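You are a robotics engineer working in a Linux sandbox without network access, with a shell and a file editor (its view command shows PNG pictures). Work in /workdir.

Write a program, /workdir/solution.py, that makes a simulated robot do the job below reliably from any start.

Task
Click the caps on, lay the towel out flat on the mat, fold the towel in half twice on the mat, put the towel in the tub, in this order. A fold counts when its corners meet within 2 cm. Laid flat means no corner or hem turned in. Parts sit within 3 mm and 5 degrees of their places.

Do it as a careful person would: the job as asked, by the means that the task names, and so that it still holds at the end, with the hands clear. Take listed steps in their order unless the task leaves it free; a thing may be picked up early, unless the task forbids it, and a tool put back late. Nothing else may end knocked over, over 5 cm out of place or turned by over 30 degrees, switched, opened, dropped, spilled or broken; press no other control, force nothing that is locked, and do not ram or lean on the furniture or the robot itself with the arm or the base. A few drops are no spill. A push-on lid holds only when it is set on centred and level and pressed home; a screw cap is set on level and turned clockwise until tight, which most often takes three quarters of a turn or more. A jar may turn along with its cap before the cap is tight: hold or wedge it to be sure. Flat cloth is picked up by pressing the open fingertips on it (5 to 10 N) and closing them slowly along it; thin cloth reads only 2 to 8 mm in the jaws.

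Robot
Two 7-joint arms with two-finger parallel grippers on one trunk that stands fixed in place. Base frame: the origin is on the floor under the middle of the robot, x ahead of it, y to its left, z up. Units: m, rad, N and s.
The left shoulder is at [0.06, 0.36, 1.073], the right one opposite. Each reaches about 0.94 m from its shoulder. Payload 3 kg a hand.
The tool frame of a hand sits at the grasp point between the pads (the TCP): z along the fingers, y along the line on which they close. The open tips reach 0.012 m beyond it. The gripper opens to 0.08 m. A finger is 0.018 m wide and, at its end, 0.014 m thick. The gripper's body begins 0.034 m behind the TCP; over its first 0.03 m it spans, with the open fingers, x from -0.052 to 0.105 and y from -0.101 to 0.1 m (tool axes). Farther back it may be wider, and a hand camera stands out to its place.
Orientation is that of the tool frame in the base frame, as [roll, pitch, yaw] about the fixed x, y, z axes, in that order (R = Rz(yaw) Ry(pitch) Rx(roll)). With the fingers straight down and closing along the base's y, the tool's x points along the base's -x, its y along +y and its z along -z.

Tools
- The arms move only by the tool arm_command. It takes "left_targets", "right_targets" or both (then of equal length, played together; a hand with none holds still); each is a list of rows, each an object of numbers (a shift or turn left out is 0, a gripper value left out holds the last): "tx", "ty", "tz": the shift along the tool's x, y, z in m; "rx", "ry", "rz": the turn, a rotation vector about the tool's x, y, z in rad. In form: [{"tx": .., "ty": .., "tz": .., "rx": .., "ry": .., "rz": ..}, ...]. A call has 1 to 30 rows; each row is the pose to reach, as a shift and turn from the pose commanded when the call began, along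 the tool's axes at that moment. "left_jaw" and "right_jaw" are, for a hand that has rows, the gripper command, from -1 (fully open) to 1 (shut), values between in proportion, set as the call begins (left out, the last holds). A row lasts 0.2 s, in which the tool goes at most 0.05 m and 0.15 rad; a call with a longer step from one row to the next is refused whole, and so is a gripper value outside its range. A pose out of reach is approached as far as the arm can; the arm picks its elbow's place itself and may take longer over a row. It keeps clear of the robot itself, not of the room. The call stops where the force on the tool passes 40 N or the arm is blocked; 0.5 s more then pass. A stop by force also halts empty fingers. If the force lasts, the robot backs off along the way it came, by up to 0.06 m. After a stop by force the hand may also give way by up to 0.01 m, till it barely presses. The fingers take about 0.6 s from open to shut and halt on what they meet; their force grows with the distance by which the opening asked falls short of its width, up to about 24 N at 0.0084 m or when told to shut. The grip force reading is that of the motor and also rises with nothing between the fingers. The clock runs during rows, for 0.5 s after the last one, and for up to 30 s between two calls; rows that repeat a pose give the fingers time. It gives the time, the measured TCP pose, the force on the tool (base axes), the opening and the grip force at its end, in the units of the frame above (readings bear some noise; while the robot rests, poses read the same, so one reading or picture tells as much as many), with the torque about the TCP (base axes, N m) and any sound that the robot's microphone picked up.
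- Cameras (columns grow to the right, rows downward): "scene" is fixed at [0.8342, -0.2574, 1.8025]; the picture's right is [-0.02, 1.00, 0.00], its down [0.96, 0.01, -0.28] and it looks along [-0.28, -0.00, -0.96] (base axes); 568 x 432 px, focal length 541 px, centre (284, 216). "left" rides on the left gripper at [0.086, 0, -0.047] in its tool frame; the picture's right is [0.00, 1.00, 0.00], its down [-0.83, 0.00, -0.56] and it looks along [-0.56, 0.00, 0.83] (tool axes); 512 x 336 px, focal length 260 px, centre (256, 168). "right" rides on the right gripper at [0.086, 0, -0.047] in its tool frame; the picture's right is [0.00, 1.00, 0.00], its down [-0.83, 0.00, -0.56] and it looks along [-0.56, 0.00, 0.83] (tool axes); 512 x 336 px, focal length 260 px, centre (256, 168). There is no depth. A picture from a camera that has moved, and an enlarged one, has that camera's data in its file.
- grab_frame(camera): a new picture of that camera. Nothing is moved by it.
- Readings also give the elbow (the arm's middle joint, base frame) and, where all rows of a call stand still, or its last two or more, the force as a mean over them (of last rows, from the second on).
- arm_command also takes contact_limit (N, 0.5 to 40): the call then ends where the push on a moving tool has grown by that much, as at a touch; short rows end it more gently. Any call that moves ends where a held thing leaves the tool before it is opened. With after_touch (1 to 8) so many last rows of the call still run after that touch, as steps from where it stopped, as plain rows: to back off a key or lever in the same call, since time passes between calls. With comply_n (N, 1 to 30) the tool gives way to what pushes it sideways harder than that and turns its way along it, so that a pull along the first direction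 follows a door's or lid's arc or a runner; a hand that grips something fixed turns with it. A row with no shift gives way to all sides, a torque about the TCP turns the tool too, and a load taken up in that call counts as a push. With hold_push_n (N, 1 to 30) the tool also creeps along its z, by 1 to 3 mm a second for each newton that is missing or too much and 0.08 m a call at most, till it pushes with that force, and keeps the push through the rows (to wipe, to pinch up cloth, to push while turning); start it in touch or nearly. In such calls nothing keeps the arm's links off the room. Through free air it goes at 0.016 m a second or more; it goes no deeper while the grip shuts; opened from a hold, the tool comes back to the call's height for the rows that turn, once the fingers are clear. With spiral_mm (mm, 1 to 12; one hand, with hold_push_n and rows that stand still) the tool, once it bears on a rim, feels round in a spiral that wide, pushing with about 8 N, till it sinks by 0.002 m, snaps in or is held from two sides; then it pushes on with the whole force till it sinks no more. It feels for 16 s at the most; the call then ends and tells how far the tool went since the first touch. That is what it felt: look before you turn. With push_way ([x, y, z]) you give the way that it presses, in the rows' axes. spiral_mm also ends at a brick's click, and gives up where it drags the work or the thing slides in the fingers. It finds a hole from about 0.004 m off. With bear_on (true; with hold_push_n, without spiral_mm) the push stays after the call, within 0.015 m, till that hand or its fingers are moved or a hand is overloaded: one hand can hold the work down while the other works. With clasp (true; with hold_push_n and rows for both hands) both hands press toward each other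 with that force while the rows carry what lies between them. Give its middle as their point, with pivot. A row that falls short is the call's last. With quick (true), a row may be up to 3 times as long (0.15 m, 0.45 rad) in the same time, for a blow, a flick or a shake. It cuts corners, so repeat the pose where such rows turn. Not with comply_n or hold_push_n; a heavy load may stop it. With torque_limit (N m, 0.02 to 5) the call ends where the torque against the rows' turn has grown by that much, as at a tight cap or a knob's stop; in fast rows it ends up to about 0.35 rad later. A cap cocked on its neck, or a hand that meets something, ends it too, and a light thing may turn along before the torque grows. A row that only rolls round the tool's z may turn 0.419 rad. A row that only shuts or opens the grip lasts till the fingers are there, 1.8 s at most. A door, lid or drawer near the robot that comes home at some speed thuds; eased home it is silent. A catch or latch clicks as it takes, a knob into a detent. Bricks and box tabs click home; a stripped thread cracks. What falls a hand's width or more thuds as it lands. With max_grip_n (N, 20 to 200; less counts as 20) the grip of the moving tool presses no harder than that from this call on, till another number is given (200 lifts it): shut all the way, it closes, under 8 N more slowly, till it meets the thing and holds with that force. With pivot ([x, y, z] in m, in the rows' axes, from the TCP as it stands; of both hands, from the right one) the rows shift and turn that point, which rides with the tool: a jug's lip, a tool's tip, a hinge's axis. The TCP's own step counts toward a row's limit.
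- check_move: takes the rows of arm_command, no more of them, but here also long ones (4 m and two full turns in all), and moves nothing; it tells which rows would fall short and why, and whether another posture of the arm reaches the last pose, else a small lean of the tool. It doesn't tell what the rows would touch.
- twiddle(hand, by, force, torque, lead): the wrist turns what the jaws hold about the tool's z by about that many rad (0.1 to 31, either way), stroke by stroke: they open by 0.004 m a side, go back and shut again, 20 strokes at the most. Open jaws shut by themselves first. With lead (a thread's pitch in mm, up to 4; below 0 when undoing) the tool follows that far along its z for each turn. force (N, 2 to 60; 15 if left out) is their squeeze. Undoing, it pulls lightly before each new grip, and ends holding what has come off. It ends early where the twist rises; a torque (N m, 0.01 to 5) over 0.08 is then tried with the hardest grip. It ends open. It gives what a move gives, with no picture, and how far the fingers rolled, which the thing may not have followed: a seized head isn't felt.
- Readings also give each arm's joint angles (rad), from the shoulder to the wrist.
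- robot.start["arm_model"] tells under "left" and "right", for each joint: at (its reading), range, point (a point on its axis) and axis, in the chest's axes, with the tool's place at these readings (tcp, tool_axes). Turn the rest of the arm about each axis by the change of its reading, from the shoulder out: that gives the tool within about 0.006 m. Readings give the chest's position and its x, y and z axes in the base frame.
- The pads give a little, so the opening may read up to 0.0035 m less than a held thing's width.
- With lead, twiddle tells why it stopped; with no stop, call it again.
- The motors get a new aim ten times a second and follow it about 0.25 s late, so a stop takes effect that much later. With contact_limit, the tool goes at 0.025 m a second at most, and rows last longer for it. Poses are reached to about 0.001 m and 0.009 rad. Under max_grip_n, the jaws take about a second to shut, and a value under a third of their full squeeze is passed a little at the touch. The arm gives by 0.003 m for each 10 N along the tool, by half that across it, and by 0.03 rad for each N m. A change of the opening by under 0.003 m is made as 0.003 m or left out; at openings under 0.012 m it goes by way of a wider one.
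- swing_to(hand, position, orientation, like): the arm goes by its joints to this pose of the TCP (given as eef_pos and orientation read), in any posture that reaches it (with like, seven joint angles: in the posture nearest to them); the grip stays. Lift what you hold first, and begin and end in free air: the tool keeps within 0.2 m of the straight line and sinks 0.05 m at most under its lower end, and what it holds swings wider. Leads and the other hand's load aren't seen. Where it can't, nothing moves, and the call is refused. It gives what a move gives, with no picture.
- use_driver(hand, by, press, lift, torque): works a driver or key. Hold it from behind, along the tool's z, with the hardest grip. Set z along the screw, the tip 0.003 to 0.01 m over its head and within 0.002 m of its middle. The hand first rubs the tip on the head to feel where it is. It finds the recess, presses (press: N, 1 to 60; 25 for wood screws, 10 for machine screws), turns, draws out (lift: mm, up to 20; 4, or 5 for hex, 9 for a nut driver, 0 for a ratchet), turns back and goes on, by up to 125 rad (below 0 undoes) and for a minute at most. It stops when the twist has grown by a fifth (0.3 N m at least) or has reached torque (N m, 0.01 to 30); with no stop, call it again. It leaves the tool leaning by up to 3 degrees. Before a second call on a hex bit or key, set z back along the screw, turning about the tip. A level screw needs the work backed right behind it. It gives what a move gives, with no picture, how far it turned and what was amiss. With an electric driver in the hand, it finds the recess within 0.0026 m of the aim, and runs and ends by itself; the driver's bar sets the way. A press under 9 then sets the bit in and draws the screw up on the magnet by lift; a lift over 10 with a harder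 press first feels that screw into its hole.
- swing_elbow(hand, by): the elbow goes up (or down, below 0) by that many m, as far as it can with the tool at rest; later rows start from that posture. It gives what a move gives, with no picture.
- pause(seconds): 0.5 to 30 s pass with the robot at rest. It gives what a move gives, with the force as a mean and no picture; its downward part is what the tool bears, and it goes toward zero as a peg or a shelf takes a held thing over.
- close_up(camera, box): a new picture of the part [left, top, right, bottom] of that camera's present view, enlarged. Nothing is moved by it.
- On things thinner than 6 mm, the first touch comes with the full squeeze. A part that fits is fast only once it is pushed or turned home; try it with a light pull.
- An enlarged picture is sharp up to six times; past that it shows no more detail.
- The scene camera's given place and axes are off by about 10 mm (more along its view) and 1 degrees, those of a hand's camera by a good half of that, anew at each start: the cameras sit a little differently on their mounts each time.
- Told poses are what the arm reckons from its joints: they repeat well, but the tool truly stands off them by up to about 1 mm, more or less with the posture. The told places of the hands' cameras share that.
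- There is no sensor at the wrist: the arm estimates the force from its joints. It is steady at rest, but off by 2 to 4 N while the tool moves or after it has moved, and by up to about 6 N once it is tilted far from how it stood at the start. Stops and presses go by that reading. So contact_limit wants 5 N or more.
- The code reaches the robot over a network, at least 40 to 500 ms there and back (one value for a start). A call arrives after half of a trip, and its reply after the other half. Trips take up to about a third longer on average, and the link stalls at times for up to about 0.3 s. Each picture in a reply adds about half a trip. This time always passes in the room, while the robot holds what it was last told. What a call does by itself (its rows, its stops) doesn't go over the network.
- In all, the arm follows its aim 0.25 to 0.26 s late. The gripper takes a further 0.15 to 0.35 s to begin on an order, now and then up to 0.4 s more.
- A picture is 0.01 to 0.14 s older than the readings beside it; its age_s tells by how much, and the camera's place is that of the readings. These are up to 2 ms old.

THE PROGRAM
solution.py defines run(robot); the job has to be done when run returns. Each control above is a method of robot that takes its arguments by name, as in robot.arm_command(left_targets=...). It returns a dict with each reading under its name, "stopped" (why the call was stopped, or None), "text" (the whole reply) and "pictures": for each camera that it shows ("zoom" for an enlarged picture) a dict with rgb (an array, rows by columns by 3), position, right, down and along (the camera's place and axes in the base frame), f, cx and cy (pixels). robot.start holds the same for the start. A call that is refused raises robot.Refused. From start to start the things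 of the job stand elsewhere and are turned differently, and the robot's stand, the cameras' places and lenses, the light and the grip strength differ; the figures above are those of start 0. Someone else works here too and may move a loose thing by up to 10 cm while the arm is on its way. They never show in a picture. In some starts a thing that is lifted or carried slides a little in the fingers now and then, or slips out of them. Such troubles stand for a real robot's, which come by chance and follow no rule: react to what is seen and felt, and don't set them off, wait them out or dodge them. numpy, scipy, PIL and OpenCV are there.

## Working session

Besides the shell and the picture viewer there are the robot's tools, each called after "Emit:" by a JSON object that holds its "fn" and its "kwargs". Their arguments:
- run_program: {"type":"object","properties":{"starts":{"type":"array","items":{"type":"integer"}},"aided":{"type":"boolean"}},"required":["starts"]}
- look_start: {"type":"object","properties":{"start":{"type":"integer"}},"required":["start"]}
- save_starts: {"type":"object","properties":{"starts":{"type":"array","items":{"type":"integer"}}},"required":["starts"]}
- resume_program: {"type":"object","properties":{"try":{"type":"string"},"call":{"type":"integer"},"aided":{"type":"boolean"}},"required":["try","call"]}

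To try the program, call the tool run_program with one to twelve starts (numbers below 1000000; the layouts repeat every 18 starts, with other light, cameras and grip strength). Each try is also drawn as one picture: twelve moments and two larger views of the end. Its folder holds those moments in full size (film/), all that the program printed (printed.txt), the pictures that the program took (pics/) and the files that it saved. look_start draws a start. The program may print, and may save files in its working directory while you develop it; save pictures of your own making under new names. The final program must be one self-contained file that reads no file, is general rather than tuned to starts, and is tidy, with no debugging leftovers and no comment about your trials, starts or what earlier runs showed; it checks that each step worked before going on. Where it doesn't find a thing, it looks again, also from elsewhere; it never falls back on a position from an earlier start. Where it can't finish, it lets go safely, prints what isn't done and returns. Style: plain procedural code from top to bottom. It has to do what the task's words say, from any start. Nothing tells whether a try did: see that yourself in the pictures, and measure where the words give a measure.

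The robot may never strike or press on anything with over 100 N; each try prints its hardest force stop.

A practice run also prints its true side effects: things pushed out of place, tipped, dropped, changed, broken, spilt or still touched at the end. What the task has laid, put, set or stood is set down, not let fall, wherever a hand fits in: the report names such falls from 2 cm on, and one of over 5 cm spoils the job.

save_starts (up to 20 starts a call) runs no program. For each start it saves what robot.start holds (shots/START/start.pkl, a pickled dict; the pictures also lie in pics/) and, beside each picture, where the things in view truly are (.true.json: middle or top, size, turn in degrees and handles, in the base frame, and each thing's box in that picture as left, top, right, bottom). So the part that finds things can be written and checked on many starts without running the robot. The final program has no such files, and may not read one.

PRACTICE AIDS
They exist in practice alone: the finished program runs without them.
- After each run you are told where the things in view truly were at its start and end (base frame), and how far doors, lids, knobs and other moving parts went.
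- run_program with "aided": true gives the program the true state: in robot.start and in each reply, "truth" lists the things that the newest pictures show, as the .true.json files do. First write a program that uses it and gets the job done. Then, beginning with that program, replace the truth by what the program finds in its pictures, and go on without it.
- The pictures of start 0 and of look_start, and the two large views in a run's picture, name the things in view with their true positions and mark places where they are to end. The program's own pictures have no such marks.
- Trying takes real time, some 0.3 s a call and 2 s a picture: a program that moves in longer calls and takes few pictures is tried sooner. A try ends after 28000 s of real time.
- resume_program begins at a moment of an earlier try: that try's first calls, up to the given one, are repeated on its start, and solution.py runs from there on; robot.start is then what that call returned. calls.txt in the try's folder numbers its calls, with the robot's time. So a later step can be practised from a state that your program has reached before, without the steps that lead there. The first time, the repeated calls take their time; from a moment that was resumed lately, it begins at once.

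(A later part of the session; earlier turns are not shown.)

```bash
cd /workdir && ls && ls src dev && wc -l src/*.py && cat dev/notes.sh && cat dev/mk.sh && cat dev/w2.py && cat dev/zm.py
```

```text
__pycache__
cache
dev
pics
runs
shots
solution.py
src
start0
dev:
a_base_geo.py
c_cloth_v1.py
c_cloth_v2.py
c_cloth_v3.py
c_cloth_v4.py
c_cloth_v5.py
cache.py
d_fold_v1.py
dev.py
fl.py
grid.py
kin.py
lg.py
lib0.py
lock0
lock1
lock10
lock11
lock2
lock3
lock4
lock5
lock6
lock7
lock8
lock9
logp.py
mk.sh
mont.py
notes.sh
off.py
st.py
t1.py
t10.py
t11.py
t12.py
t13.py
t14.py
t15.py
t16.py
t17.py
t2.py
t3.py
t4.py
t5.py
t6.py
t7.py
t8.py
t9.py
t_kin.py
viz.py
w1.py
w2.py
x1.py
x2.py
x3.py
x4.py
x5.py
x6.py
x7.py
x8.py
y1.py
y2.py
y3.py
y4.py
z1.py
z2.py
z3.py
z4.py
z5.py
z6.py
z7.py
z8.py
z9.py
zc.py
zm.py

src:
a_base.py
b_caps.py
c_cloth.py
d_fold.py
  512 src/a_base.py
  265 src/b_caps.py
  556 src/c_cloth.py
  179 src/d_fold.py
 1512 total
#!/bin/bash
for d in "$@"; do echo == ${d#runs/}; grep -v "POSTURE\|\] lay 0.001" $d/notes.txt | grep -v "${SKIP:-zzzz}" | grep "${ONLY:-.}" | sed 's/^\[\([0-9]*\) [0-9]*s\]/\1/; s/  */ /g; s/\b0\.\([0-9]\)/.\1/g' | cut -c1-${CUT:-125}; done
#!/bin/bash
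cd /workdir; rm -rf dev/lock*; cat src/[a-y]_*.py dev/dev.py "$@" > solution.py; python3 -m py_compile solution.py; date
def sides_of(outline):
    f = frame_of(outline); return np.linalg.norm(f - np.roll(f, 1, 0), axis=1)
def job():
    see_tub()
    ends = spread_towel(); keep()
    if not first_fold(ends): raise Unfinished('fold 1')
    strip = match_hems(); keep()
    if not strip: raise Unfinished('match')
    side = second_fold(strip)
    if not side: raise Unfinished('fold 2')
    outline = see_folded(W.towel); snap('fold2', W.view, outline); meet('FOLD2'); say('sides', sides_of(outline)); peek('fold2', 'right', W.towel, 0.1)
    C = true_corners()[:, :2]; order = np.argsort(true_corners()[:, 2])
    low = np.mean([strip.tips[side]], 0); k = np.argsort(np.linalg.norm(W.C1 - low, axis=1))
    shift = C[k[:2]].mean(0) - C[k[2:]].mean(0); say('shift', shift)
    if np.linalg.norm(shift) > 0.006:
        at = W.towel + [W.at, 0.0]; say('at', at - W.mat)
        stroke({'right': np.array([[*at, 0.0015], [*(at + shift), 0.0015]])}, np.array([1.0, 0]))
        outline = see_folded(W.towel); meet('SLID2'); say('sides', sides_of(outline)); peek('slid2', 'right', W.towel, 0.1)
    ends = {k: v[::-1] for k, v in named(frame_of(outline)).items()}; xy = ends[side][1]
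    corner = SimpleNamespace(xy=xy, inward=unit(unit(ends[side][0] - xy) + unit(ends[OTHER[side]][1] - xy)), angle=np.pi / 2, square=1.0)
    if not put_in_tub(corner): raise Unfinished('tub')
    outline = see_folded(W.towel); meet('TUB'); say('sides', sides_of(outline)); peek('tub', 'right', W.towel, 0.11)
_sf = second_fold
def second_fold(strip):
    W.C1 = true_corners()[:, :2]
    return _sf(strip)
def run(robot):
    v = variant()
    quick_begin(robot); true_things()
    W.towel = W.mat + [0.12, 0.33]; W.rounds = 11; W.inside = (0.014, 0.028)[v % 2]; W.extra = (0.002, 0.006)[v // 2 % 2]; W.ease = 0.002; W.bias = 0.003; W.drag = 0.18
    W.beyond = 0.005; W.tilt = (0.3, 0.15, 0.45)[v % 3]; W.at = (0.045, 0.0)[v // 3 % 2]
    say('inside', W.inside, 'extra', W.extra, 'tilt', W.tilt, 'at', W.at)
    guarded(job)
def meet(tag):
    if not thing('towel'): return say(tag, 'unseen')
    C = true_corners(); own(tag)
    say('   dist', [int(1000 * np.linalg.norm(C[i] - C[j])) for i, j in itertools.combinations(range(4), 2)])
def side_view(tag, side, xy, yaw=0.0, d=0.25, half=0.12):
    travel(side, looking(side, xy, yaw, d, 0.7), 0.08); peek(tag, side, xy, half)
```

```bash
cd /workdir && cat src/a_base.py
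```

```text
"""Click the port caps on, lay the towel flat on the mat, fold it twice and put it in the tub.

A hand's pose is [x, y, z, yaw, lean_x, lean_y]: the TCP, the turn about the vertical (0: closing
along y, camera on the robot's side) and how far the fingers lean toward +x and +y (rad).
"""
import itertools
from types import SimpleNamespace

import cv2
import numpy as np
from scipy.optimize import least_squares
from scipy.spatial.transform import Rotation

TABLE = 0.74
MAT_TOP = 0.741
MAT_SIDE = 0.36
TIP = 0.012                     # the fingertips reach this far beyond the TCP
SIDES = ("left", "right")
OTHER = {"left": "right", "right": "left"}
INWARD = {"left": -1, "right": 1}
CHEST = np.array([0.0, 0.0, 1.073])
SHOULDER = {side: CHEST + [0.06, -0.36 * INWARD[side], 0.0] for side in SIDES}
FINGERS_DOWN = np.diag([-1.0, 1.0, -1.0])

# The bench around the mat's middle, as boxes (x from, x to, y from, y to, top).
BENCH = np.array([
    [-2.0, 2.0, -1.0, -0.395, 3.0],         # wall
    [-0.35, 1.0, 0.555, 1.5, 0.88],         # side counter
    [-0.15, 0.6, 0.585, 1.5, 0.96],         # things on the counter
    [0.05, 0.6, 0.61, 1.5, 1.22],           # press
    [0.33, 0.7, -0.21, 0.21, 1.01],         # leaflet
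    [0.22, 0.27, -0.165, -0.115, 0.815],    # filter bell
    [0.22, 0.29, -0.09, 0.06, 0.78],        # filter base
    [0.245, 0.265, -0.025, -0.005, 0.867],  # its stem
    [0.22, 0.25, 0.085, 0.115, 0.79],       # new screen
    [0.235, 0.265, 0.145, 0.175, 0.79],     # burnt screen
    [0.26, 0.30, 0.20, 0.24, 0.751],        # screen retainer
    [0.135, 0.225, -0.33, -0.21, 0.77],     # scrap tray
])

W = SimpleNamespace()           # the robot, its last readings and what has been found so far


class Unfinished(Exception):
    """A step could not be done."""


# ---------------------------------------------------------------- geometry

def unit(v):
    v = np.asarray(v, float)
    return v / max(np.linalg.norm(v), 1e-9)


def heading(v):
    return float(np.arctan2(v[1], v[0]))


def toward(angle):
    return np.array([np.cos(angle), np.sin(angle)])


def left_of(v):
    return np.array([-v[1], v[0]])


def wrap(angle, period=2 * np.pi):
    return (angle + period / 2) % period - period / 2


def pose_at(xy, z, yaw=0.0, lean=(0.0, 0.0)):
    return np.array([xy[0], xy[1], z, yaw, lean[0], lean[1]], float)


def raised(pose, by):
    return pose + [0, 0, by, 0, 0, 0]


def axes_of(pose):
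    """The tool's axes at a pose, or at each of several."""
    pose = np.asarray(pose)
    lean = Rotation.from_rotvec(pose[..., [5, 4, 3]] * [1, -1, 0])
    return (lean * Rotation.from_rotvec(pose[..., 3:4] * [0, 0, 1])).as_matrix() @ FINGERS_DOWN


# ---------------------------------------------------------------- room for the arms

def arm_frames(side, joints):
    """For rows of joint angles: a point on each joint's axis, the axes, the TCP and the tool's axes."""
    model = W.robot.start["arm_model"][side]
    turn, shift = np.tile(np.eye(3), (len(joints), 1, 1)), np.tile(CHEST, (len(joints), 1))
    points, axes = [], []
    for angle, point, axis in zip((joints - model["at"]).T, model["point"], model["axis"]):
        points.append(turn @ point + shift)
        axes.append(turn @ axis)
        cross = np.cross(np.eye(3), axis)
        angle = angle[:, None, None]
        turn = turn @ (np.eye(3) + np.sin(angle) * cross + (1 - np.cos(angle)) * (cross @ cross))
        shift = points[-1] - turn @ point
    return (np.stack(points, 1), np.stack(axes, 1), turn @ model["tcp"] + shift,
            turn @ np.transpose(model["tool_axes"]))


def posture(side, poses, tuck=0.0):
    """Joint angles for poses, with the elbow up and `tuck` m inward, and how far each falls short."""
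    poses = np.atleast_2d(poses)
    wanted, limits = axes_of(poses), np.array(W.robot.start["arm_model"][side]["range"])
    out = poses[:, :2] - 0.207 * wanted[:, :2, 2] - SHOULDER[side][:2]
    bearing = np.arctan2(out[:, 1], out[:, 0])
    inward = INWARD[side] * np.c_[-np.sin(bearing), np.cos(bearing), 0 * bearing]
    joints = np.tile([8 * tuck, 0.4, -8 * tuck, 2.0, 0.0, 0.8, 0.0], (len(poses), 1))
    joints[:, 0] += INWARD[side] * bearing
    joints[:, 6] += INWARD[side] * (bearing - poses[:, 3])
    easy = np.diag([0, 0, 0.002, 0, 0.004, 0, 0])
    for _ in range(16):
        points, axes, tcp, tool = arm_frames(side, joints)
        miss = np.c_[poses[:, :3] - tcp, 0.15 * np.cross(tool, wanted, axis=1).sum(2)]
        elbow = np.cross(axes, points[:, 3:4] - points) @ inward[..., None] * (np.arange(7) < 3)[:, None]
        slopes = np.concatenate([np.cross(axes, tcp[:, None] - points), 0.3 * axes, 0.06 * elbow,
                                 np.broadcast_to(easy, (len(poses), 7, 7))], 2)
        errors = np.c_[miss, 0.06 * (tuck - ((points[:, 3] - SHOULDER[side]) * inward).sum(1)), -joints @ easy]
        change = np.linalg.solve(slopes @ slopes.transpose(0, 2, 1) + 2e-5 * np.eye(7), slopes @ errors[..., None])[..., 0]
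        joints = joints + change / np.maximum(1, abs(change).max(1, keepdims=True) / 0.4)
        joints = np.clip(joints, limits[:, 0] + [0.1, 0.1, 0.1, 0.55, 0.1, 0.1, 0.1], limits[:, 1] - 0.06)
    return joints, np.linalg.norm(miss, axis=1)


def followed(side, joints, start, end):
    """The postures that the arm passes on a straight way, and how far it falls short at the end."""
    limits = np.array(W.robot.start["arm_model"][side]["range"])
    steps = 2 + int(np.linalg.norm(end[:3] - start[:3]) / 0.02 + np.linalg.norm(end[3:] - start[3:]) / 0.1)
    poses, path = np.linspace(start, end, steps), []
    for position, wanted in zip(poses[:, :3], axes_of(poses)):
        for _ in range(3):
            points, axes, tcp, tool = (part[0] for part in arm_frames(side, joints[None]))
            miss = np.r_[position - tcp, 0.5 * np.cross(tool, wanted, axis=0).sum(1)]
            free = (joints > limits[:, 0]) & (joints < limits[:, 1])
            slopes = np.c_[np.cross(axes, tcp - points), axes] * np.where(free, 1, 0.1)[:, None]
            change = slopes @ np.linalg.solve(slopes.T @ slopes + 1e-4 * np.eye(6), miss)
            joints = np.clip(joints + change * np.where(free, 1, 0.1), limits[:, 0], limits[:, 1])
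        path.append(joints)
    return np.array(path), float(np.linalg.norm(miss * [1, 1, 1, 0.2, 0.2, 0.2]))


def hand_balls(gap):
    """Balls (x, y, z, radius) in tool axes that cover the hand; the last six are the fingers."""
    balls = [(x, y, z, 0.008) for x in (-0.018, 0.018) for y in np.linspace(-0.093, 0.093, 11)
             for z in (-0.042, -0.09)]
    balls += [(-0.044, y, z, 0.008) for y in (-0.01, 0.01) for z in (-0.046, -0.07)]
    balls += [(0.09, 0, -0.054, 0.02), (0.055, 0, -0.068, 0.012), (0, 0, -0.13, 0.048)]
    balls += [(0, way * (gap / 2 + out), z, 0.009) for way in (-1, 1)
              for out, z in ((0.006, 0.002), (0.008, -0.012), (0.016, -0.027))]
    return np.array(balls)


def arm_balls(side, joints, gap):
    """For rows of joint angles, the centres and radii of balls that cover the links and the hand."""
    points, axes, tcp, tool = arm_frames(side, joints)
    elbow, wrist, forearm, along = points[:, 3], points[:, 5], INWARD[side] * axes[:, 4], tool[..., 2]
    across = -INWARD[side] * np.cross(along, tcp - wrist) / 0.088
    links = [(tcp - 0.207 * along, 0.05), (tcp - 0.257 * along, 0.048), (wrist, 0.06),
             (wrist + 0.075 * across, 0.055), (wrist - 0.12 * forearm + 0.07 * across, 0.04),
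             (wrist - 0.24 * forearm, 0.065), (elbow + 0.065 * axes[:, 3], 0.065),
             (elbow - 0.065 * axes[:, 3], 0.065)]
    hand = hand_balls(gap)
    centres = np.concatenate([np.stack([centre for centre, _ in links], 1),
                              tcp[:, None] + hand[:, :3] @ tool.transpose(0, 2, 1)], 1)
    return centres, np.r_[[radius + 0.01 for _, radius in links], hand[:, 3]]


def box_gap(centres, radii, boxes):
    """For each set of balls, the least distance to boxes that stand up from the floor."""
    p = centres[..., None, :]
    d = np.stack([np.maximum(boxes[:, 0] - p[..., 0], p[..., 0] - boxes[:, 1]),
                  np.maximum(boxes[:, 2] - p[..., 1], p[..., 1] - boxes[:, 3]),
                  p[..., 2] - boxes[:, 4]], -1)
    outside = np.linalg.norm(np.maximum(d, 0), axis=-1) + np.minimum(d.max(-1), 0)
    return (outside - radii[:, None]).min((-1, -2))


def clearance(side, joints, gap=0.0, things=None):
    """For rows of joint angles, the arm's least distance from the bench and the things on it."""
    centres, radii = arm_balls(side, joints, gap)
    gaps = [box_gap(centres - [*W.mat, 0], radii, BENCH), (centres[..., 2] - radii)[:, :-6].min(1) - TABLE + 0.004]
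    for middle, yaw, boxes in W.things.values() if things is None else things:
        turn = Rotation.from_rotvec([0, 0, yaw]).as_matrix()
        gaps.append(box_gap((centres - [*middle, 0]) @ turn, radii, boxes))
    return np.min(gaps, 0)


def room(side, poses, gap=0.0, things=None, tuck=0.0):
    """The clearance at each pose; below zero also where the pose is out of reach."""
    joints, miss = posture(side, poses, tuck)
    return np.where(miss < 0.001, clearance(side, joints, gap, things), -0.01 - miss)


def room_between(joints):
    """The least distance between the two arms, for rows of joint angles ({side: rows})."""
    (a, a_radii), (b, b_radii) = (arm_balls(side, np.atleast_2d(joints[side]), 0.05) for side in SIDES)
    return (np.linalg.norm(a[:, :, None] - b[:, None], axis=-1) - a_radii[:, None] - b_radii).min((1, 2))


def way_room(ways, starts):
    """The least room that the arms have on their ways ({side: poses}) from postures ({side: joints})."""
    paths, space = {side: joints_of(side) for side in SIDES}, 0.012
    for side, way in ways.items():
        path = [starts[side][None]]
        for start, end in zip(way, way[1:]):
            leg, miss = followed(side, path[-1][-1], start, end)
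            path.append(leg[np.linspace(0, len(leg) - 1, 7, dtype=int)[1:]])
            space = min(space, 0.012 - 3 * max(miss - 0.002, 0))
        paths[side] = np.vstack(path)
        space = min(space, clearance(side, paths[side], 0.03).min())
    return min(space, room_between(paths).min())


def within_reach(side, pose):
    """The pose, leaned away from the shoulder as far as is needed to reach it."""
    out = unit(pose[:2] - SHOULDER[side][:2])
    leaned = pose + np.outer(np.arange(0, 1.2, 0.05), [0, 0, 0, 0, *out])
    if np.linalg.norm(pose[:3] - SHOULDER[side]) < 0.55:
        return pose
    return leaned[np.maximum(posture(side, leaned)[1], 0.0008).argmin()]


# ---------------------------------------------------------------- motion

def call(control, **arguments):
    reply = getattr(W.robot, control)(**arguments)
    W.now.update(reply)
    W.snaps += "snap" in reply.get("heard", "")
    return reply


def measured(side):
    axes = Rotation.from_euler("xyz", W.now[side + "_orientation"]).as_matrix()
    return np.array(W.now[side + "_eef_pos"]), axes


def joints_of(side):
    return np.array(W.now[side + "_joint angles"])


def pose_of(side):
    position, axes = measured(side)
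    lean = unit(axes[:2, 2]) * np.arccos(np.clip(-axes[2, 2], -1, 1))
    upright = axes_of(pose_at((0, 0), 0, 0, lean)) @ FINGERS_DOWN
    yaw = heading(-(upright.T @ axes)[:, 0])
    guess = heading(position - SHOULDER[side]) - INWARD[side] * joints_of(side)[6]
    return np.array([*position, guess + wrap(yaw - guess), *lean])


def opening(side):
    return W.now[side + "_finger_gap"]


def jaw_value(gap):
    return float(np.clip(1 - gap / 0.04, -1, 1))


def row_to(origin, pose):
    position, axes = origin
    shift = axes.T @ (pose[:3] - position)
    turn = Rotation.from_matrix(axes.T @ axes_of(pose)).as_rotvec()
    return dict(zip(("tx", "ty", "tz", "rx", "ry", "rz"), map(float, (*shift, *turn))))


def move(ways, step=0.045, gaps=None, rest=0, **options):
    """Take hands through their poses together ({side: poses}); returns why it stopped, if it did."""
    ways = {side: np.vstack([pose_of(side), poses]) for side, poses in ways.items()}
    legs = np.diff(np.stack(list(ways.values())), axis=1)
    cost = np.maximum(np.linalg.norm(legs[..., :3], axis=-1) / step,
                      np.linalg.norm(legs[..., 3:], axis=-1) / 0.13).max(0) + 1e-6
    knots = np.r_[0, np.cumsum(cost)]
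    times = np.linspace(0, knots[-1], int(np.ceil(knots[-1])) + 1)[1:]
    times = np.r_[times, [knots[-1]] * rest]
    paths = {side: np.stack([np.interp(times, knots, column) for column in way.T], 1)
             for side, way in ways.items()}
    origins = {side: measured(side) for side in ways}
    options.update({side + "_jaw": jaw_value(gap) for side, gap in (gaps or {}).items()})
    for first in range(0, len(times), 30):
        part = {side: path[first:first + 30] for side, path in paths.items()}
        rows = {side + "_targets": [row_to(origins[side], pose) for pose in part[side]] for side in ways}
        stopped = call("arm_command", **rows, **options)["stopped"]
        if stopped:
            return stopped
        origins = {side: (part[side][-1, :3], axes_of(part[side][-1])) for side in ways}
    return None


def stand(sides, rows=1, gap=None, **options):
    """Keep hands where they are for some rows, with a new opening if one is given."""
    for side in sides:
        options[side + "_targets"] = [{"tz": 0.0}] * rows
        if gap is not None:
            options[side + "_jaw"] = jaw_value(gap)
    return call("arm_command", **options)


def swing(side, pose, joints):
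    """Take a hand to a pose by its joints, so that the arm ends in a known posture."""
    angles = Rotation.from_matrix(axes_of(pose)).as_euler("xyz")
    try:
        call("swing_to", hand=side, position=pose[:3].tolist(), orientation=angles.tolist(), like=joints.tolist())
    except W.robot.Refused as e:
        say('REFUSED', e)
        move({side: pose})


def travel(side, goal, gap=None, height=0.90, tuck=0.0, above=0.0):
    """Take a hand to a pose, or to a point `above` it, by a way that is clear of the room and the other arm."""
    here, hover, ways = pose_of(side), raised(goal, above), []
    arrived = followed(side, posture(side, goal, tuck)[0][0], goal, hover)[0][-1]
    for lift, inset in ((0, 0), (0, 0.05), (0.03, 0.05), (0.03, 0.1), (0.08, 0.1), (0.15, 0.15)):
        ends, legs, short = [], [], 0.0
        for pose, joints in ((here, joints_of(side)), (hover, arrived)):
            end = pose.copy()
            if end[2] < height + lift + 0.03 * bool(inset):
                end[:3] = *(end[:2] + inset * unit(W.mat + [-0.05, 0] - end[:2])), max(end[2], height + lift)
                end = within_reach(side, end)
            leg, miss = followed(side, joints, pose, end)
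            ends, legs, short = ends + [end], legs + [leg], max(short, miss - 0.002)
        path = np.vstack([legs[0][1:], np.linspace(legs[0][-1], legs[1][-1], 16), legs[1][:0:-1]])
        crossing = slice(len(legs[0]), len(legs[0]) + 14)
        space = min(clearance(side, path[crossing], 0.06).min(), clearance(side, path).min() + 0.012, 0.012,
                    room_between({side: path, OTHER[side]: joints_of(OTHER[side])}).min() + 0.02) - 3 * short
        ways.append((space, ends, legs[1][-1]))
        if space == 0.012:
            break
    space, ends, joints = max(ways, key=lambda way: way[0])
    if space < 0.008: say('tight way', space)
    if np.linalg.norm(ends[0] - here) > 0.005:
        move({side: ends[0]})
    swing(side, ends[1], joints)
    if gap is not None or np.linalg.norm(ends[1] - hover) > 0.001:
        move({side: hover}, gaps=None if gap is None else {side: gap})


def parking(side):
    """A pose from which the arm hides nothing on the mat and leaves the other arm its room."""
    if side == "left":
        return pose_at((0.38, W.mat[1] + 0.56), 1.08, -np.pi / 2)
    return pose_at((0.44, min(W.mat[1] - 0.22, -0.37)), 1.02)


def holds_cloth(side):
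    return 0.0011 < opening(side) < 0.013


def park(*sides):
    """Take hands out of the way, unless they hold the towel."""
    for side in sides:
        if not holds_cloth(side) and np.linalg.norm(pose_of(side)[:3] - parking(side)[:3]) > 0.01:
            travel(side, parking(side))


# ---------------------------------------------------------------- cameras

def colour_cast(rgb):
    """The tint that a camera gives to the grey things which fill most of its view."""
    pixels = cv2.blur(rgb.astype(np.float32), (5, 5))[::4, ::4].reshape(-1, 3)
    pixels = pixels[(pixels.min(1) > 50) & (pixels.max(1) < 245)]
    tints, cast = pixels / pixels.mean(1, keepdims=True), np.ones(3, np.float32)
    for spread in (0.16, 0.08, 0.04):
        grey = abs(tints - cast).max(1) < spread
        if grey.sum() > 100:
            cast = np.median(tints[grey], 0)
    return cast


def corrected(picture, camera, error=None):
    """A picture with its camera's true place, from the error of the mount (turn, shift)."""
    error = W.error[camera] if error is None else error
    axes = np.stack([picture["right"], picture["down"], picture["along"]], 1)
    return SimpleNamespace(rgb=picture["rgb"], told=picture, camera=camera, f=picture["f"],
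                           centre=np.array([picture["cx"], picture["cy"]]) - 0.5,
                           eye=picture["position"] + axes @ error[3:],
                           axes=axes @ cv2.Rodrigues(np.array(error[:3], float))[0])


def look(camera):
    return corrected(call("grab_frame", camera=camera)["pictures"][camera], camera)


def expected_view(side, position, axes):
    """The camera of a hand whose tool is at this position, with these axes."""
    start = W.robot.start
    view = corrected(start["pictures"][side], side)
    turn = axes @ Rotation.from_euler("xyz", start[side + "_orientation"]).as_matrix().T
    view.eye, view.axes = position + turn @ (view.eye - start[side + "_eef_pos"]), turn @ view.axes
    return view


def close_look(camera, points, margin):
    """An enlarged picture of the part of a hand camera's view that holds the points."""
    view = expected_view(camera, *measured(camera))
    pixels, size = project(view, points), np.array(view.rgb.shape[1::-1])
    low = np.clip(pixels.min(0) - margin, 0, size - 40)
    high = np.clip(pixels.max(0) + margin, low + 40, size)
    reply = call("close_up", camera=camera, box=[int(v) for v in (*low, *high)])
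    return corrected(reply["pictures"]["zoom"], camera)


def project(view, points):
    local = (np.asarray(points, float) - view.eye) @ view.axes
    return view.centre + view.f * local[..., :2] / np.maximum(local[..., 2:], 1e-3)


def on_plane(view, pixels, z):
    flat = (np.asarray(pixels, float) - view.centre) / view.f
    rays = np.concatenate([flat, np.ones_like(flat[..., :1])], -1) @ view.axes.T
    return view.eye[:2] + rays[..., :2] * (z - view.eye[2]) / np.minimum(rays[..., 2:], -1e-3)


def from_above(view, image, corner, size, z, cell):
    """An image of the view laid onto the plane at z: rows run along x, columns along y."""
    x, y = np.meshgrid(*(corner[i] + np.arange(0, size[i], cell) for i in (0, 1)), indexing="ij")
    pixels = project(view, np.stack([x, y, np.full_like(x, z)], -1)).astype(np.float32)
    return cv2.remap(image, pixels[..., 0], pixels[..., 1], cv2.INTER_LINEAR)


def channels(view):
    smooth = cv2.GaussianBlur(view.rgb.astype(np.float32), (0, 0), 0.7) / W.cast[view.camera]
    return smooth[..., 0], smooth[..., 1], smooth[..., 2]


def contours_of(mask, least=0):
    found = cv2.findContours(mask.astype(np.uint8), cv2.RETR_EXTERNAL, cv2.CHAIN_APPROX_NONE)[0]
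    return sorted((c[:, 0] for c in found if cv2.contourArea(c) > least), key=cv2.contourArea, reverse=True)


def looking(side, target, yaw, distance, slant):
    """The pose from which the hand's camera sees a point, looking `slant` off the vertical."""
    pose = pose_at(target, 0, yaw, (slant - 0.597) * toward(yaw))
    sight = np.r_[np.sin(slant) * toward(yaw), -np.cos(slant)]
    pose[:3] = np.r_[target[:2], TABLE] - distance * sight - axes_of(pose) @ [0.086, 0, -0.047]
    return within_reach(side, pose)


# ---------------------------------------------------------------- the mat, and the cameras' true places

def greenness(view):
    r, g, b = channels(view)
    return np.where(g > 0.93 * b, (g - r) / (g + r + 10), 0).astype(np.float32)


def rough_mat(views):
    """The middle of the square that holds the most green, or None."""
    corner, cell = np.array([0.1, -1.0]), 0.004
    green = np.max([from_above(view, greenness(view), corner, (1.0, 1.6), MAT_TOP, cell) > 0.16
                    for view in views], 0)
    cover = cv2.blur(green.astype(np.float32), (int(MAT_SIDE / cell),) * 2, borderType=cv2.BORDER_CONSTANT)
    if cover.max() < 0.4:
        return None
    return corner + cell * np.argwhere(cover > cover.max() - 0.01).mean(0)


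def mat_edge(view):
    """Pixels on the outline of the mat."""
    r, g, _ = channels(view)
    excess = (g - r) * cv2.dilate(np.uint8(greenness(view) > 0.16), np.ones((5, 5)))
    plateau = cv2.dilate(cv2.blur(excess, (3, 3)), np.ones((9, 9)))
    outline = contours_of(cv2.resize(excess - 0.5 * plateau, None, fx=2, fy=2) > 0)[0][::6] / 2 - 0.25
    inside = (outline > 2).all(1) & (outline < np.array(view.rgb.shape[1::-1]) - 3).all(1)
    return outline[inside]


def fit_cameras(views):
    """Fit the mat's place, the hand cameras' mounts and the blur of edges to the mat's outline."""
    edges = [(SIDES.index(view.camera), view.told, mat_edge(view)) for view in views]

    def misfit(x):
        parts = [x[2:3] / 0.002, x[3:15] / np.tile([0.02] * 3 + [0.01] * 3, 2) * 0.3]
        for index, told, pixels in edges:
            view = corrected(told, SIDES[index], x[3 + 6 * index:9 + 6 * index])
            points = on_plane(view, pixels, MAT_TOP)
            local = (points - x[:2]) @ np.array([toward(x[2]), left_of(toward(x[2]))]).T
            distance = np.hypot(np.linalg.norm(points - view.eye[:2], axis=1), view.eye[2] - MAT_TOP)
            parts.append((abs(local).max(1) - MAT_SIDE / 2) * view.f / distance + 100 * x[15])
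        return np.concatenate(parts)

    x = np.r_[W.mat, 0, W.error["left"], W.error["right"], 0.005]
    for scale in (10, 3, 1, 0.5):
        x = least_squares(misfit, x, loss="cauchy", f_scale=scale, x_scale=0.01, max_nfev=25).x
    W.mat, W.error["left"], W.error["right"] = x[:2], x[3:9], x[9:15]
    return np.mean(abs(misfit(x)) < 1)


def find_mat():
    views = [corrected(W.robot.start["pictures"][name], name) for name in W.error]
    W.mat = rough_mat(views)
    if W.mat is None:
        move({side: pose_at((0.42, SHOULDER[side][1] * 0.9), 1.12) for side in SIDES})
        W.mat = rough_mat([look(name) for name in W.error])
    if W.mat is None:
        raise Unfinished("the mat was not found")
    sights = {"left": [((-0.05, 0.06), -1.5, 0.40), ((-0.08, 0.08), -0.8, 0.36), ((-0.13, 0.14), 0.3, 0.2)],
              "right": [((-0.05, -0.03), 0.0, 0.42), ((-0.10, 0.02), 1.2, 0.30), ((-0.12, -0.13), -1.2, 0.2)]}
    views = []
    for side in SIDES:
        park(OTHER[side])
        for offset, yaw, distance in sights[side]:
            travel(side, looking(side, W.mat + offset, yaw, distance, 0.5))
            views.append(look(side))
    if fit_cameras(views) < 0.5:
        raise Unfinished("the mat's outline does not fit the pictures")


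def begin(robot):
    W.robot, W.now, W.things, W.snaps = robot, dict(robot.start), {}, 0
    W.error = {name: np.zeros(6) for name in ("scene", *SIDES)}
    W.cast = {name: colour_cast(robot.start["pictures"][name]["rgb"]) for name in W.error}
```

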